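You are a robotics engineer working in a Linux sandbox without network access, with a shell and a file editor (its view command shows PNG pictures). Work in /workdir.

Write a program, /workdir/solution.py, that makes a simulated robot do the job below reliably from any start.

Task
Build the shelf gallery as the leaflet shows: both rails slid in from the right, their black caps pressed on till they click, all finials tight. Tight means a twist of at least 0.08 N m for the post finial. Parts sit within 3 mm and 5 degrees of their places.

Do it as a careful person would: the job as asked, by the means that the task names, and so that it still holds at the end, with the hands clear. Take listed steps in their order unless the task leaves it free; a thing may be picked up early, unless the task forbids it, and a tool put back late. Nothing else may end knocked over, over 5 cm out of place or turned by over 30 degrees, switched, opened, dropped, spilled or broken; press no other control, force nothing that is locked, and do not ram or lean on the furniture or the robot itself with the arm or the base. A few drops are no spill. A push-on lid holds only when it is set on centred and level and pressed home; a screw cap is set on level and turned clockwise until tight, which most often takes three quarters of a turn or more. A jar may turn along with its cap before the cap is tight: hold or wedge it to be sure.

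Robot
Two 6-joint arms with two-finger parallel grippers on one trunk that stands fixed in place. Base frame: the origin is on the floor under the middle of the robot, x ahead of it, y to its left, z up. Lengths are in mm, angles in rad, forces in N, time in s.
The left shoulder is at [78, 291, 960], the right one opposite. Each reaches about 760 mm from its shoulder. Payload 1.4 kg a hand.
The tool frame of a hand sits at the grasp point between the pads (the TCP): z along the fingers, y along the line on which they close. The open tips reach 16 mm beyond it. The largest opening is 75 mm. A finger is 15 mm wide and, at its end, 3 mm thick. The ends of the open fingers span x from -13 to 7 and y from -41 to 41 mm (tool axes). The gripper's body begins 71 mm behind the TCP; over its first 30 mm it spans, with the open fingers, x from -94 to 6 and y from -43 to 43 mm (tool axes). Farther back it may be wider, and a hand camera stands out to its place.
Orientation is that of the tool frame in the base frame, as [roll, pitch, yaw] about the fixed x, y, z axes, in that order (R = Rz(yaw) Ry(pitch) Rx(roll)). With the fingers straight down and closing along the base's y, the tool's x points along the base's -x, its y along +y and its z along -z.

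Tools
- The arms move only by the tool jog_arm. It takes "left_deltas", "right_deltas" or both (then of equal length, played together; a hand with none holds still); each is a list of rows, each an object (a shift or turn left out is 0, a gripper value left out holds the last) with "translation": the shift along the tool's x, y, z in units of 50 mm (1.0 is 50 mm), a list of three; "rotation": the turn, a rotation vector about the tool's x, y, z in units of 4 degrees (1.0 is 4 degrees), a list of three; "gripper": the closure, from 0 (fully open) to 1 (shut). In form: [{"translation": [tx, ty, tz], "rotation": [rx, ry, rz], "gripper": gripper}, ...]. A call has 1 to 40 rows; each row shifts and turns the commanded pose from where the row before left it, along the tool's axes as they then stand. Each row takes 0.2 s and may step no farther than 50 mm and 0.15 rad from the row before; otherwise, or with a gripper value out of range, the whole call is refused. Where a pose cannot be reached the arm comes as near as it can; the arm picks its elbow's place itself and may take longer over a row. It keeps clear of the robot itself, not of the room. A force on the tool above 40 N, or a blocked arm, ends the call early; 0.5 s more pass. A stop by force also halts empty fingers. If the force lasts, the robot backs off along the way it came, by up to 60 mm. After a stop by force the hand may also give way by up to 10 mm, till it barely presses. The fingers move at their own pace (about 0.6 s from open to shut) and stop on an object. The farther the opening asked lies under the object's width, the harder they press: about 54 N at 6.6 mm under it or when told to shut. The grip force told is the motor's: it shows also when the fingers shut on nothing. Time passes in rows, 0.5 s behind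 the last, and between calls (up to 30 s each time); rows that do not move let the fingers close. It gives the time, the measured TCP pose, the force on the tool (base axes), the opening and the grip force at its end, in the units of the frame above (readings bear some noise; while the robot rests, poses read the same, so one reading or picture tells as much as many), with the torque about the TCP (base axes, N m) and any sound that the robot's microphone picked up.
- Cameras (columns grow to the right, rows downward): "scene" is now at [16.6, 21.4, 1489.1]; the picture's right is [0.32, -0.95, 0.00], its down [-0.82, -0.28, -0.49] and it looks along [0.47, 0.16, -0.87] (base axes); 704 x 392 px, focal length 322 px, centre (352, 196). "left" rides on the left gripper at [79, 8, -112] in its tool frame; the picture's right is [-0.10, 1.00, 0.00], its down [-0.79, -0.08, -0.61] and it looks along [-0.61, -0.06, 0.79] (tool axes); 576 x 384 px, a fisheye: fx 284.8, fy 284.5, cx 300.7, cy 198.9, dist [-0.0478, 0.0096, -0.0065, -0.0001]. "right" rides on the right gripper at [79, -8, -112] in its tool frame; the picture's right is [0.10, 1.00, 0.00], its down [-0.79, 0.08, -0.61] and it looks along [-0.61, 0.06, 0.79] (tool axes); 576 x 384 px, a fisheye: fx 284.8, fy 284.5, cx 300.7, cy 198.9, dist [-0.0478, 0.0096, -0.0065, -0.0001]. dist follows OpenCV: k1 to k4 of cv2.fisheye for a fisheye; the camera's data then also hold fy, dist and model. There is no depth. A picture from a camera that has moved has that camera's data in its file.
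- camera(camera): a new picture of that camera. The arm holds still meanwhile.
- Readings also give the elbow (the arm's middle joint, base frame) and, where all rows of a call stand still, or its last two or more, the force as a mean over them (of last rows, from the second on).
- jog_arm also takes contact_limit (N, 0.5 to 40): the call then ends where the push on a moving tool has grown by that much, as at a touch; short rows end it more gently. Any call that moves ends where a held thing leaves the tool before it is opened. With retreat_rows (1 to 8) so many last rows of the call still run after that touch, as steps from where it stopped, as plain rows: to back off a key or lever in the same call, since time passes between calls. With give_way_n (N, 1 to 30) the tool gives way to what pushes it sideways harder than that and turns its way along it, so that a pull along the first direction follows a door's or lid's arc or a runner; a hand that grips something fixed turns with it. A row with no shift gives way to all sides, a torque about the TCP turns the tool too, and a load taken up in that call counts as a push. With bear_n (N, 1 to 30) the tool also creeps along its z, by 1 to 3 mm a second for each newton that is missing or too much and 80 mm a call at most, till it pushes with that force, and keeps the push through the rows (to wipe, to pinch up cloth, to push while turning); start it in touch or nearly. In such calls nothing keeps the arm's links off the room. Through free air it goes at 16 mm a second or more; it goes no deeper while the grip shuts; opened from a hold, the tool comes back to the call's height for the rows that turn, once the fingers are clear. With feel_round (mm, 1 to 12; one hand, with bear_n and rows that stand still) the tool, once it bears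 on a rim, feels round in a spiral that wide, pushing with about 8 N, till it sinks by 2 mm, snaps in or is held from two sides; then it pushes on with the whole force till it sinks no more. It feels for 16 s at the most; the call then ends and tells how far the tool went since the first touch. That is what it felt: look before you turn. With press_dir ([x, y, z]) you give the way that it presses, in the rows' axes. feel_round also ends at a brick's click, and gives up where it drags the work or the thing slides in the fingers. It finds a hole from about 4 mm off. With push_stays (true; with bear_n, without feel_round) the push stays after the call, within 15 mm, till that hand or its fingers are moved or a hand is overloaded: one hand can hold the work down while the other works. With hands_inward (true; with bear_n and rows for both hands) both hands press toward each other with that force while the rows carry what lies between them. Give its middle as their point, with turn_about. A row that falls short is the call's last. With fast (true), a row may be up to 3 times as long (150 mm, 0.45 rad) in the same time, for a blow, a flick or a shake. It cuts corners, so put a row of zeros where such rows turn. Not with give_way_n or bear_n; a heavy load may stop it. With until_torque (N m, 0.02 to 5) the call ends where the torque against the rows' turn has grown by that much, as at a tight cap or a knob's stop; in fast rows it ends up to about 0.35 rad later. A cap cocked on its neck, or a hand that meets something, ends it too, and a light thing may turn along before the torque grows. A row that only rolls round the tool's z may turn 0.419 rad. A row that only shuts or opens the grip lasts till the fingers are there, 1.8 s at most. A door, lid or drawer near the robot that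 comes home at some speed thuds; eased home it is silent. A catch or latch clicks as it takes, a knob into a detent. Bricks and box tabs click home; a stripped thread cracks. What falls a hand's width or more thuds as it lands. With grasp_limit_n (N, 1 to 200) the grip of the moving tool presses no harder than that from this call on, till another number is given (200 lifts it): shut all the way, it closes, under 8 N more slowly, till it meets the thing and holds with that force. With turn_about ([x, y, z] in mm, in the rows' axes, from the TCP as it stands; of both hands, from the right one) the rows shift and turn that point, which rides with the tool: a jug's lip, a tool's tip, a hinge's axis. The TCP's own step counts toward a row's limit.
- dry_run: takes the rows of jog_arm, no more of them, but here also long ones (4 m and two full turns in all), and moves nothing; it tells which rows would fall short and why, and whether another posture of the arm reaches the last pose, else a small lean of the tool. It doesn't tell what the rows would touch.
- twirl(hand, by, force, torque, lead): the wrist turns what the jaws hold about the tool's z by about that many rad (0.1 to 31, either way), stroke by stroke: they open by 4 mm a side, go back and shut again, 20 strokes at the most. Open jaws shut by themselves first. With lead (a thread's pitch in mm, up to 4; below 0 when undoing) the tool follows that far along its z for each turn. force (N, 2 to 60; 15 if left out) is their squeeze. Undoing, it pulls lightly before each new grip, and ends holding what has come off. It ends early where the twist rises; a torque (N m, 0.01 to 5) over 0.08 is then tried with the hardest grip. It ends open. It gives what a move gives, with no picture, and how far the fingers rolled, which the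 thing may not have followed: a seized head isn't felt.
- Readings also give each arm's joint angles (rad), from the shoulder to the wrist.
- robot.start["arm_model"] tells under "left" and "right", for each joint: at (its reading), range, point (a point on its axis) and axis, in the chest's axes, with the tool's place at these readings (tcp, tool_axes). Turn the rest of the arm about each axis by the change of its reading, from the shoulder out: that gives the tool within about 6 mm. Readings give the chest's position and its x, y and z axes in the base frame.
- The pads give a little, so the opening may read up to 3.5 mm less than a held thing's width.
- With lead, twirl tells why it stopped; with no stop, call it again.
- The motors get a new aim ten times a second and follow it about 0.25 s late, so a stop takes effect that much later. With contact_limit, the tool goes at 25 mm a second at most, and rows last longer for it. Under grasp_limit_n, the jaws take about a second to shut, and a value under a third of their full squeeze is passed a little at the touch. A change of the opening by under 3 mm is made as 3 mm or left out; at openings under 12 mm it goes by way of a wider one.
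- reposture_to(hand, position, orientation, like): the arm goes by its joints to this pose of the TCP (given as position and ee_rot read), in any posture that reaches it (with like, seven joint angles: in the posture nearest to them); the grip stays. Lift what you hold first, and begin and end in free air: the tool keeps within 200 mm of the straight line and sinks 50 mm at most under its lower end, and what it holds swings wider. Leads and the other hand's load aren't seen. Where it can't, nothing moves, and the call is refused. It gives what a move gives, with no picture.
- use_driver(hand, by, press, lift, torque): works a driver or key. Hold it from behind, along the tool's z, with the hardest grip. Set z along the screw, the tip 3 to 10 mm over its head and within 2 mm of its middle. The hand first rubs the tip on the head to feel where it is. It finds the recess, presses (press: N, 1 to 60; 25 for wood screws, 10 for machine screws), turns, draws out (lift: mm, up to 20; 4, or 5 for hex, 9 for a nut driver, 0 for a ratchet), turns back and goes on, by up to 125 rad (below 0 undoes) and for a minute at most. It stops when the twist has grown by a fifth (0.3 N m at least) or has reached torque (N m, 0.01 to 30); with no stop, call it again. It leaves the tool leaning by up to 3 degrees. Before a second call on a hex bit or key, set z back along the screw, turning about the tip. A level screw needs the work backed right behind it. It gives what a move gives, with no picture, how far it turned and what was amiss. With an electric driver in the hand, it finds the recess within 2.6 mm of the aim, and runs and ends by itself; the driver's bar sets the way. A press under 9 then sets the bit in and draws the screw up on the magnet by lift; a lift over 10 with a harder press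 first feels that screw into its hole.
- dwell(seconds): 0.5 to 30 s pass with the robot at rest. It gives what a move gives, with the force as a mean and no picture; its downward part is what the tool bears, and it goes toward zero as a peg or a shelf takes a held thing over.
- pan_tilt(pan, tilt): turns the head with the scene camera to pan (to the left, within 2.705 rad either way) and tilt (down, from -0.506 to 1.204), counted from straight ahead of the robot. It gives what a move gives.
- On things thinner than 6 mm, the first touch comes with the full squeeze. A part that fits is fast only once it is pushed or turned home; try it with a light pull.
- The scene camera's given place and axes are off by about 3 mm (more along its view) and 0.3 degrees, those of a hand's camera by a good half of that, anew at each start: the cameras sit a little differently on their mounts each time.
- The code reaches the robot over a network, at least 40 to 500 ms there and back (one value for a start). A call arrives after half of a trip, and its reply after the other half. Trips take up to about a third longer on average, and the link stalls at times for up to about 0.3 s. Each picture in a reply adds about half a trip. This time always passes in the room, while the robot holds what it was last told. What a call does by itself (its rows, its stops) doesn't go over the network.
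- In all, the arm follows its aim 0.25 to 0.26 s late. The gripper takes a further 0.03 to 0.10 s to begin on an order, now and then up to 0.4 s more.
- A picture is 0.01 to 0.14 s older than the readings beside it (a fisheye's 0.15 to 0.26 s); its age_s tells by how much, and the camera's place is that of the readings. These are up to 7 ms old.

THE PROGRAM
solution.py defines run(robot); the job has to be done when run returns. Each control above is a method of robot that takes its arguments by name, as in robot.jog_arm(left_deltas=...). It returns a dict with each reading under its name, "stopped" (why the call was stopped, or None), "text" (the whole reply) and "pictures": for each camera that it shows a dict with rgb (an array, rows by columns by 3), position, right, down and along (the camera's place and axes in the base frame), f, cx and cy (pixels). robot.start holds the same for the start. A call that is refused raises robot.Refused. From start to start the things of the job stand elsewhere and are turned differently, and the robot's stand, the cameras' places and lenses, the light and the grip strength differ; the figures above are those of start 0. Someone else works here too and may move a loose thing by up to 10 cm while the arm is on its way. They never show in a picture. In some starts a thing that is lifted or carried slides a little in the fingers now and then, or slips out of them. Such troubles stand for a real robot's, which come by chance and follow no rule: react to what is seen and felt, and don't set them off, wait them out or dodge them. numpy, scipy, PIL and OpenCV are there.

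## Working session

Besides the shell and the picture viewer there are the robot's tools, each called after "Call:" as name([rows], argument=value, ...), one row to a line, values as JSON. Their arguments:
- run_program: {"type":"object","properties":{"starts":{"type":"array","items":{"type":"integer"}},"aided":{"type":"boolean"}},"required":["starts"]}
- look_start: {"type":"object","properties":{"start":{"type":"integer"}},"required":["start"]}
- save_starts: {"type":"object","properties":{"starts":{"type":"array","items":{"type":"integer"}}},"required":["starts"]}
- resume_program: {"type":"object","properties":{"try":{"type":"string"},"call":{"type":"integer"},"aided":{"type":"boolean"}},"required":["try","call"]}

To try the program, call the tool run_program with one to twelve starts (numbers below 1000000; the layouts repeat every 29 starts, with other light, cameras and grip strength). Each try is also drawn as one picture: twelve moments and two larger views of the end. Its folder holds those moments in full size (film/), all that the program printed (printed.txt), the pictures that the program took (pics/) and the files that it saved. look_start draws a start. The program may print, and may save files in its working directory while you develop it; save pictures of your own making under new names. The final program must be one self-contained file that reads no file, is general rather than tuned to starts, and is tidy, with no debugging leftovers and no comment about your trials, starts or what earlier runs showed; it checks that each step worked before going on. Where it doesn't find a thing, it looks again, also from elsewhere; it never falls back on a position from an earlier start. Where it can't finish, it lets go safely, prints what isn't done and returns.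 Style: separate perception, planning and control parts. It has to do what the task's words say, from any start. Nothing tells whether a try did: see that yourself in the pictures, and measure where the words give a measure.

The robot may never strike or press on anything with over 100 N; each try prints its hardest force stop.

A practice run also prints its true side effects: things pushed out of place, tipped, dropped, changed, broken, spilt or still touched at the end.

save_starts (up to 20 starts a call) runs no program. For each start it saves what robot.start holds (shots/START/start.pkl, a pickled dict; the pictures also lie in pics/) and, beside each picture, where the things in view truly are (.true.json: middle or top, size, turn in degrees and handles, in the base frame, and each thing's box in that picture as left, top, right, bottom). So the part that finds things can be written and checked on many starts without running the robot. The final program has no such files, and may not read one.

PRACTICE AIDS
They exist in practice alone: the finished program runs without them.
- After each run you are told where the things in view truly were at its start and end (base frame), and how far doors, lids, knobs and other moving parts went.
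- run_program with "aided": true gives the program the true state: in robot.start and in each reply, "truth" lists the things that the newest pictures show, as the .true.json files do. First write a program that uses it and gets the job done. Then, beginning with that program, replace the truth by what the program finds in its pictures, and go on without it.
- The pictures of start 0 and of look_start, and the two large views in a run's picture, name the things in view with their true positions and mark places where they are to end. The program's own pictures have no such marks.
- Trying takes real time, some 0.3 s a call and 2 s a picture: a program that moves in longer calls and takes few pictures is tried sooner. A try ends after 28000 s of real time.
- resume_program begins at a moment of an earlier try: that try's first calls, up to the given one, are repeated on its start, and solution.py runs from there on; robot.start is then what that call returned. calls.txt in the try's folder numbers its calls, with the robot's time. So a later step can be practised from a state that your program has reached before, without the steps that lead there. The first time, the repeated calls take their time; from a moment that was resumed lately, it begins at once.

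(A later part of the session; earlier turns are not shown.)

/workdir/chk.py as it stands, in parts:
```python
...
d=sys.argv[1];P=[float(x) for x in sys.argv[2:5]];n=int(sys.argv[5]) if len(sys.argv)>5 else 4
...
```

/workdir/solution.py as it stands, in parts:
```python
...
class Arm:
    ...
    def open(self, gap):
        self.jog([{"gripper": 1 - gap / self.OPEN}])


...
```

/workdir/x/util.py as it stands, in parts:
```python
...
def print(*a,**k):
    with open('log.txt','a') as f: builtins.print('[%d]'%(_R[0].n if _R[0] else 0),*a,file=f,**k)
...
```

View /workdir/runs/077_start284/film.png

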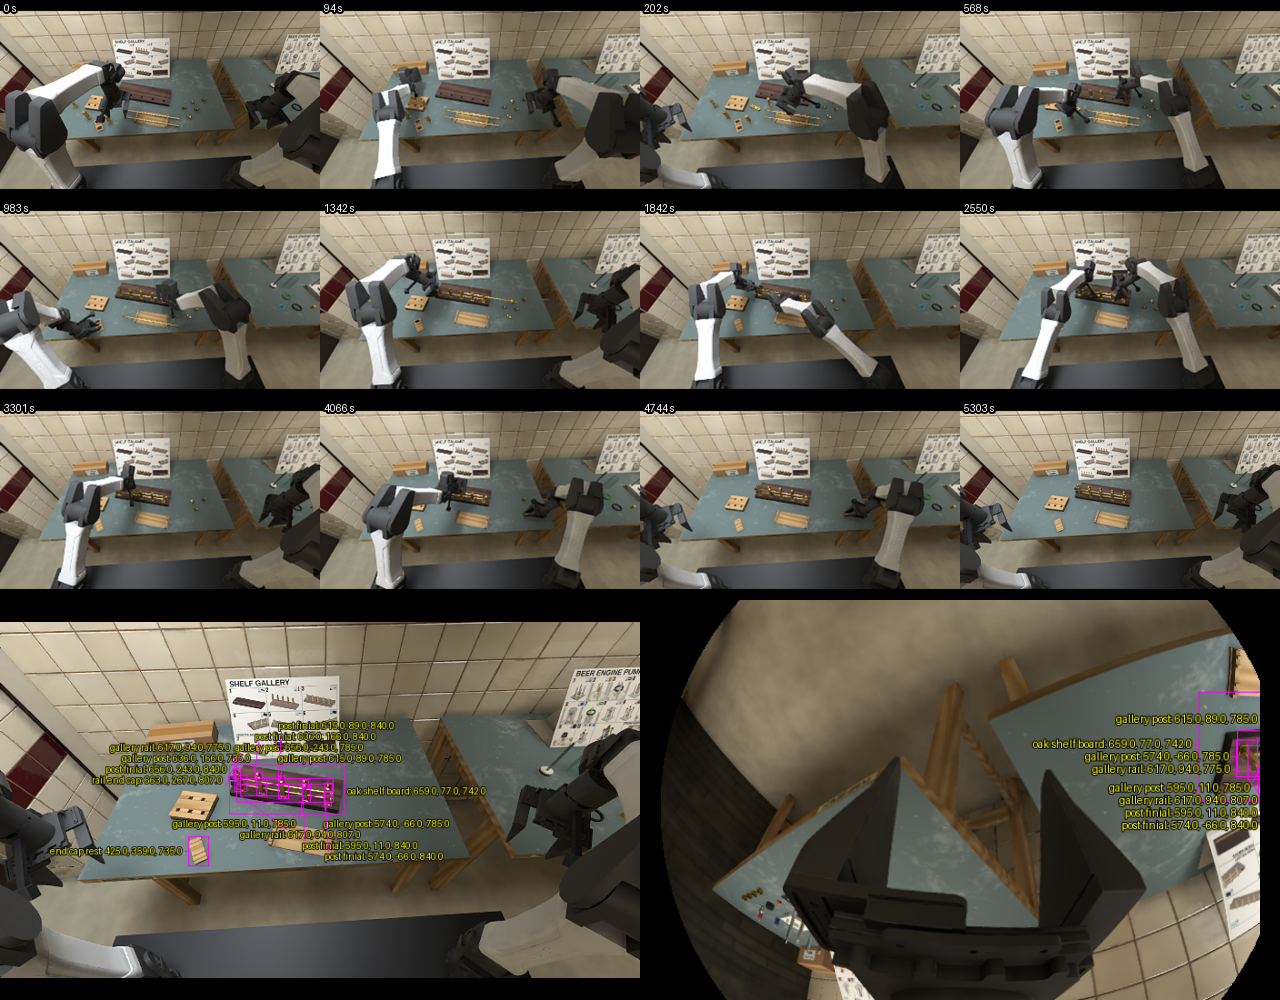

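Call:
run_program(starts=[263,265,268,271])

```text
start 263: the program ran to its end; ended at 3262 s after 1673 calls; force stops 0; side effects: none; picture: runs/078_start263/film.png
truly, at the start (base frame, mm): oak shelf board middle [496.0, 101.0, 742.0], turned -88.0 degrees; gallery post middle [627.0, 537.0, 778.0], turned -15.0 degrees; gallery post middle [316.0, 470.0, 778.0], turned 167.0 degrees; gallery post middle [681.0, 294.0, 778.0], turned 57.0 degrees; gallery post middle [614.0, 240.0, 778.0], turned 91.0 degrees; gallery post middle [372.0, 545.0, 778.0], turned 124.0 degrees; gallery rail middle [311.0, 53.0, 750.0], turned 178.0 degrees; gallery rail middle [361.0, 51.0, 750.0], turned 178.0 degrees; post finial middle [458.0, -147.0, 740.0], turned -153.0 degrees; post finial middle [410.0, -274.0, 740.0], turned -3.0 degrees; post finial middle [515.0, -267.0, 740.0], turned -170.0 degrees; post finial middle [619.0, -62.0, 740.0], turned 94.0 degrees; post finial middle [553.0, -326.0, 746.0], turned 81.0 degrees; rail end cap middle [328.0, 363.0, 746.0], turned 168.0 degrees; rail end cap middle [377.0, 352.0, 746.0], turned 168.0 degrees; end cap rest middle [354.0, 357.0, 735.0], turned -102.0 degrees
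truly, at the end (base frame, mm): oak shelf board middle [496.0, 101.0, 742.0], turned -88.0 degrees; gallery post middle [448.0, 179.0, 785.0], turned -91.0 degrees; gallery post middle [456.0, -60.0, 785.0], turned 92.0 degrees; gallery post middle [446.0, 259.0, 785.0], turned 90.0 degrees; gallery post middle [450.0, 99.0, 785.0], turned 89.0 degrees; gallery post middle [453.0, 19.0, 785.0], turned 91.0 degrees; gallery rail middle [451.0, 105.0, 807.0], turned -178.0 degrees; gallery rail middle [451.0, 105.0, 775.0], turned -178.0 degrees; post finial middle [448.0, 179.0, 840.0], turned -163.0 degrees; post finial middle [456.0, -60.0, 840.0], turned -44.0 degrees; post finial middle [446.0, 259.0, 840.0], turned -153.0 degrees; post finial middle [450.0, 99.0, 840.0], turned -163.0 degrees; post finial middle [453.0, 19.0, 840.0], turned -19.0 degrees; rail end cap middle [445.0, 283.0, 775.0], turned -178.0 degrees; rail end cap middle [444.0, 283.0, 807.0], turned -178.0 degrees; end cap rest middle [347.0, 357.0, 735.0], turned -102.0 degrees
finial 5: the finial is not where it was
finial 2: the finial slipped out of the fingers
The shelf gallery is built.

start 265: the program ran to its end; ended at 3489 s after 1586 calls; force stops 0; side effects: none; picture: runs/078_start265/film.png
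truly, at the start (base frame, mm): oak shelf board middle [503.0, 129.0, 742.0], turned -68.0 degrees; gallery post middle [554.0, 485.0, 778.0], turned -10.0 degrees; gallery post middle [609.0, 413.0, 778.0], turned 58.0 degrees; gallery post middle [432.0, 640.0, 778.0], turned -24.0 degrees; gallery post middle [539.0, 435.0, 778.0], turned -70.0 degrees; gallery post middle [256.0, 262.0, 778.0], turned 106.0 degrees; gallery rail middle [271.0, 28.0, 750.0], turned 177.0 degrees; gallery rail middle [321.0, 26.0, 750.0], turned 177.0 degrees; post finial middle [488.0, -143.0, 740.0], turned 61.0 degrees; post finial middle [439.0, -254.0, 740.0], turned -99.0 degrees; post finial middle [506.0, -337.0, 740.0], turned -120.0 degrees; post finial middle [689.0, -80.0, 740.0], turned -77.0 degrees; post finial middle [604.0, -114.0, 740.0], turned 20.0 degrees; rail end cap middle [325.0, 393.0, 746.0], turned 171.0 degrees; rail end cap middle [375.0, 386.0, 746.0], turned 171.0 degrees; end cap rest middle [351.0, 389.0, 735.0], turned -99.0 degrees
truly, at the end (base frame, mm): oak shelf board middle [502.0, 130.0, 742.0], turned -68.0 degrees; gallery post middle [521.0, -35.0, 785.0], turned -68.0 degrees; gallery post middle [400.0, 261.0, 785.0], turned 109.0 degrees; gallery post middle [430.0, 187.0, 785.0], turned -71.0 degrees; gallery post middle [460.0, 113.0, 785.0], turned -71.0 degrees; gallery post middle [491.0, 39.0, 785.0], turned 111.0 degrees; gallery rail middle [458.0, 118.0, 775.0], turned -158.0 degrees; gallery rail middle [458.0, 118.0, 807.0], turned -158.0 degrees; post finial middle [430.0, 187.0, 840.0], turned -168.0 degrees; post finial middle [521.0, -35.0, 840.0], turned -177.0 degrees; post finial middle [491.0, 39.0, 840.0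], turned -162.0 degrees; post finial middle [460.0, 113.0, 840.0], turned 176.0 degrees; post finial middle [400.0, 261.0, 840.0], turned -128.0 degrees; rail end cap middle [391.0, 283.0, 807.0], turned 37.0 degrees; rail end cap middle [391.0, 283.0, 775.0], turned 22.0 degrees; end cap rest middle [349.0, 390.0, 735.0], turned -99.0 degrees
The shelf gallery is built.

start 268: the program ran to its end; ended at 2909 s after 1395 calls; force stops 0; side effects: none; picture: runs/078_start268/film.png
truly, at the start (base frame, mm): oak shelf board middle [479.0, 65.0, 742.0], turned -83.0 degrees; gallery post middle [239.0, 232.0, 778.0], turned -12.0 degrees; gallery post middle [571.0, 387.0, 778.0], turned -61.0 degrees; gallery post middle [327.0, 203.0, 778.0], turned 49.0 degrees; gallery post middle [634.0, 494.0, 778.0], turned -70.0 degrees; gallery post middle [502.0, 363.0, 740.0], turned -158.0 degrees; gallery rail middle [267.0, -32.0, 750.0], turned 180.0 degrees; gallery rail middle [317.0, -32.0, 750.0], turned 180.0 degrees; post finial middle [390.0, -233.0, 740.0], turned -32.0 degrees; post finial middle [323.0, -286.0, 740.0], turned 123.0 degrees; post finial middle [532.0, -394.0, 740.0], turned -84.0 degrees; post finial middle [565.0, -215.0, 740.0], turned -83.0 degrees; post finial middle [465.0, -229.0, 740.0], turned 37.0 degrees; rail end cap middle [265.0, 293.0, 746.0], turned -179.0 degrees; rail end cap middle [315.0, 294.0, 746.0], turned -179.0 degrees; end cap rest middle [291.0, 293.0, 735.0], turned -89.0 degrees
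truly, at the end (base frame, mm): oak shelf board middle [479.0, 66.0, 742.0], turned -83.0 degrees; gallery post middle [445.0, -19.0, 785.0], turned -86.0 degrees; gallery post middle [435.0, 60.0, 785.0], turned -84.0 degrees; gallery post middle [456.0, -98.0, 785.0], turned -83.0 degrees; gallery post middle [425.0, 139.0, 785.0], turned -86.0 degrees; gallery post middle [414.0, 219.0, 785.0], turned -86.0 degrees; gallery rail middle [435.0, 66.0, 775.0], turned -173.0 degrees; gallery rail middle [435.0, 66.0, 807.0], turned -173.0 degrees; post finial middle [435.0, 60.0, 840.0], turned 161.0 degrees; post finial middle [456.0, -98.0, 840.0], turned -175.0 degrees; post finial middle [445.0, -19.0, 840.0], turned 166.0 degrees; post finial middle [414.0, 219.0, 840.0], turned -170.0 degrees; post finial middle [425.0, 139.0, 840.0], turned -171.0 degrees; rail end cap middle [412.0, 243.0, 775.0], turned -173.0 degrees; rail end cap middle [411.0, 243.0, 807.0], turned 8.0 degrees; post holder middle [391.0, 420.0, 742.0], turned -122.0 degrees
finial 5: the finial is not in the hand as thought
The shelf gallery is built.

start 271: the program ran to its end; ended at 3323 s after 1524 calls; force stops 0; side effects: none; picture: runs/078_start271/film.png
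truly, at the start (base frame, mm): oak shelf board middle [446.0, 73.0, 742.0], turned -87.0 degrees; gallery post middle [622.0, 330.0, 778.0], turned -90.0 degrees; gallery post middle [265.0, 260.0, 778.0], turned -141.0 degrees; gallery post middle [620.0, 468.0, 778.0], turned -38.0 degrees; gallery post middle [208.0, 305.0, 778.0], turned 178.0 degrees; gallery post middle [557.0, 317.0, 778.0], turned 118.0 degrees; gallery rail middle [224.0, 35.0, 750.0], turned -180.0 degrees; gallery rail middle [274.0, 36.0, 750.0], turned -180.0 degrees; post finial middle [409.0, -251.0, 740.0], turned -176.0 degrees; post finial middle [375.0, -213.0, 740.0], turned 0.0 degrees; post finial middle [344.0, -264.0, 740.0], turned 121.0 degrees; post finial middle [524.0, -195.0, 746.0], turned 114.0 degrees; post finial middle [606.0, -267.0, 740.0], turned 63.0 degrees; rail end cap middle [299.0, 323.0, 746.0], turned 177.0 degrees; rail end cap middle [349.0, 320.0, 746.0], turned 177.0 degrees; rail rest middle [250.0, 32.0, 740.0], turned -90.0 degrees
truly, at the end (base frame, mm): oak shelf board middle [446.0, 73.0, 742.0], turned -87.0 degrees; gallery post middle [397.0, 151.0, 785.0], turned -88.0 degrees; gallery post middle [406.0, -9.0, 785.0], turned 90.0 degrees; gallery post middle [394.0, 231.0, 785.0], turned -87.0 degrees; gallery post middle [401.0, 71.0, 785.0], turned 90.0 degrees; gallery post middle [410.0, -88.0, 785.0], turned 93.0 degrees; gallery rail middle [402.0, 77.0, 775.0], turned -177.0 degrees; gallery rail middle [402.0, 77.0, 807.0], turned -177.0 degrees; post finial middle [397.0, 151.0, 840.0], turned 173.0 degrees; post finial middle [406.0, -9.0, 840.0], turned 168.0 degrees; post finial middle [410.0, -88.0, 840.0], turned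 167.0 degrees; post finial middle [401.0, 71.0, 840.0], turned -166.0 degrees; post finial middle [394.0, 231.0, 840.0], turned -129.0 degrees; rail end cap middle [392.0, 255.0, 775.0], turned 179.0 degrees; rail end cap middle [392.0, 255.0, 807.0], turned -177.0 degrees; post holder middle [400.0, 455.0, 742.0], turned -90.0 degrees
post 3: a pose lay out of reach
lower rail: no clear way for the right arm
lower rail: no clear way for the right arm
The shelf gallery is built.
```

```bash
cd /workdir; cat chk.py; python chk.py runs/077_start284 569 -80 790; cp v/chk.png v/c1.png; python chk.py runs/078_start265 391 283 790; cp v/chk.png v/c2.png; python chk.py runs/078_start271 392 255 790; cp v/chk.png v/c3.png; python - <<'EOF'
from PIL import Image
I=[Image.open('/workdir/v/c%d.png'%k).convert('RGB') for k in (1,2,3)]
W=Image.new('RGB',(max(i.width for i in I),sum(i.height for i in I))); y=0
for i in I: W.paste(i,(0,y)); y+=i.height
W.save('/workdir/v/a.png'); print(W.size)
EOF
md5sum solution.py solution_077.py runs/078_start271/solution.py; grep -n "open(\|pickle\|DEV\|truth" solution.py | grep -v "arm.open\|def open\|self.open\|holder.open" | head; grep -n "^import\|^from\|print(" solution.py
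```

```text
"""python chk.py RUN : for each start, crops of the last pictures that show the caps (true positions given by hand or from the board)."""
import json,glob,os,sys,numpy as np,cv2
def proj(j,P):
    pos=np.array(j['position']);R=np.array([j['right'],j['down'],j['along']])
    c=R@(np.array(P)-pos)
    r=np.hypot(c[0],c[1]);th=np.arctan2(r,c[2])
    if 'dist' in j:
        k=j['dist'];td=th*(1+k[0]*th**2+k[1]*th**4+k[2]*th**6+k[3]*th**8)
        return np.array([j['f']*td*c[0]/r+j['cx'],j.get('fy',j['f'])*td*c[1]/r+j['cy']]),np.linalg.norm(c),th
    return np.array([j['f']*c[0]/c[2]+j['cx'],j['f']*c[1]/c[2]+j['cy']]),np.linalg.norm(c),th
d=sys.argv[1];P=[float(x) for x in sys.argv[2:5]];n=int(sys.argv[5]) if len(sys.argv)>5 else 4
fs=sorted(glob.glob(d+'/pics/*.json'),key=lambda f:int(os.path.basename(f).split('_')[0]))
out=[]
for f in fs[::-1]:
    j=json.load(open(f));(u,v),r,th=proj(j,P)
    if th<0.7 and r<420 and 60<v<330:
        im=cv2.imread(f[:-5]+'.png');h=int(70*284/r)
        c=cv2.getRectSubPix(im,(2*h,2*h),(u,v));c=cv2.resize(c,(300,300),interpolation=cv2.INTER_CUBIC)
        cv2.putText(c,os.path.basename(f)[:-5],(3,14),0,0.5,(0,255,255),1);out.append(c)
        if len(out)==n:break
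cv2.imwrite('v/chk.png',np.hstack(out))
(1200, 900)
47c3843da3c66ed9704abe023918887e  solution.py
47c3843da3c66ed9704abe023918887e  solution_077.py
47c3843da3c66ed9704abe023918887e  runs/078_start271/solution.py
1:import contextlib
2:import itertools
3:import math
4:import numpy as np
5:import cv2
6:from scipy.ndimage import minimum_filter1d
7:from scipy.sparse.csgraph import dijkstra
8:from scipy.spatial import ConvexHull
2817:                print("%s: %s" % (name, setback))
2896:    print("Not done: " + ", ".join(missing) if missing else "The shelf gallery is built.")
```

View /workdir/v/a.png

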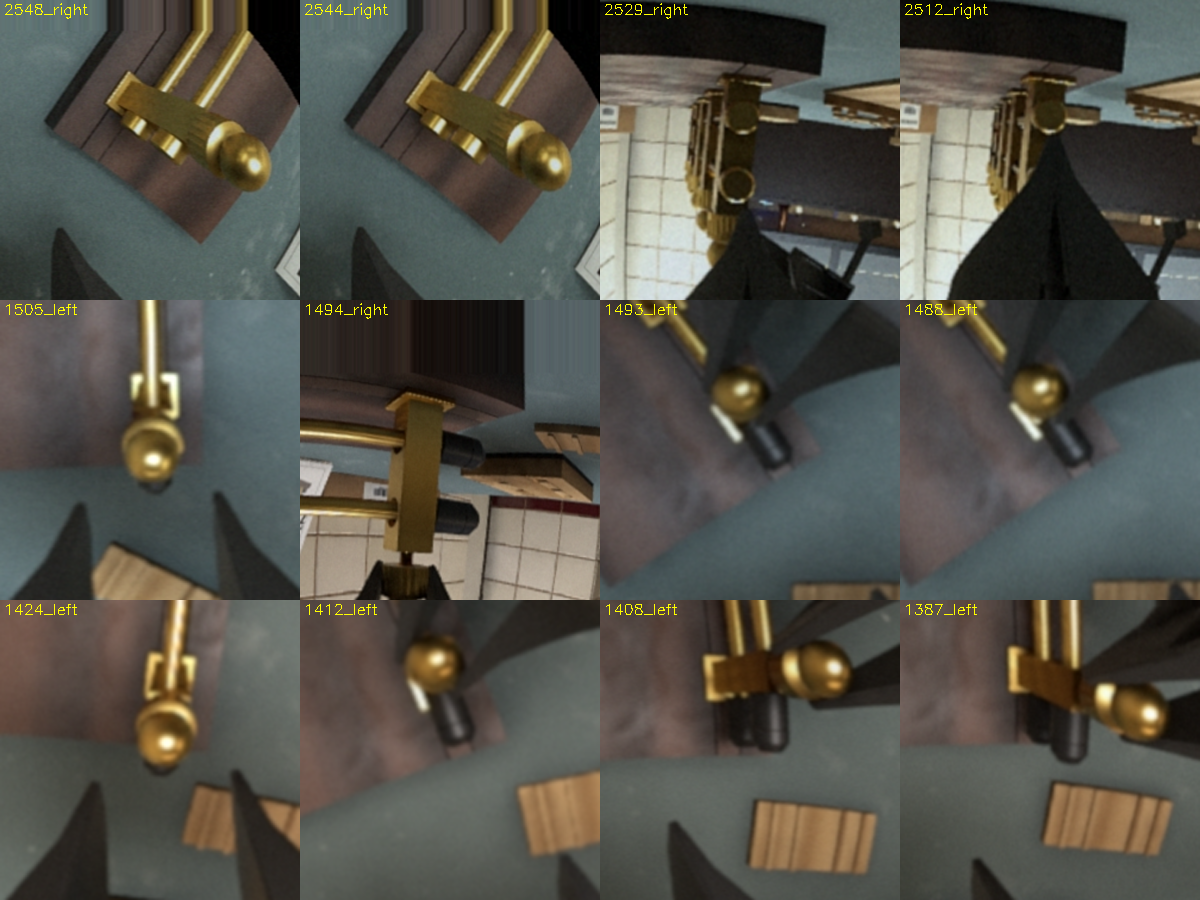

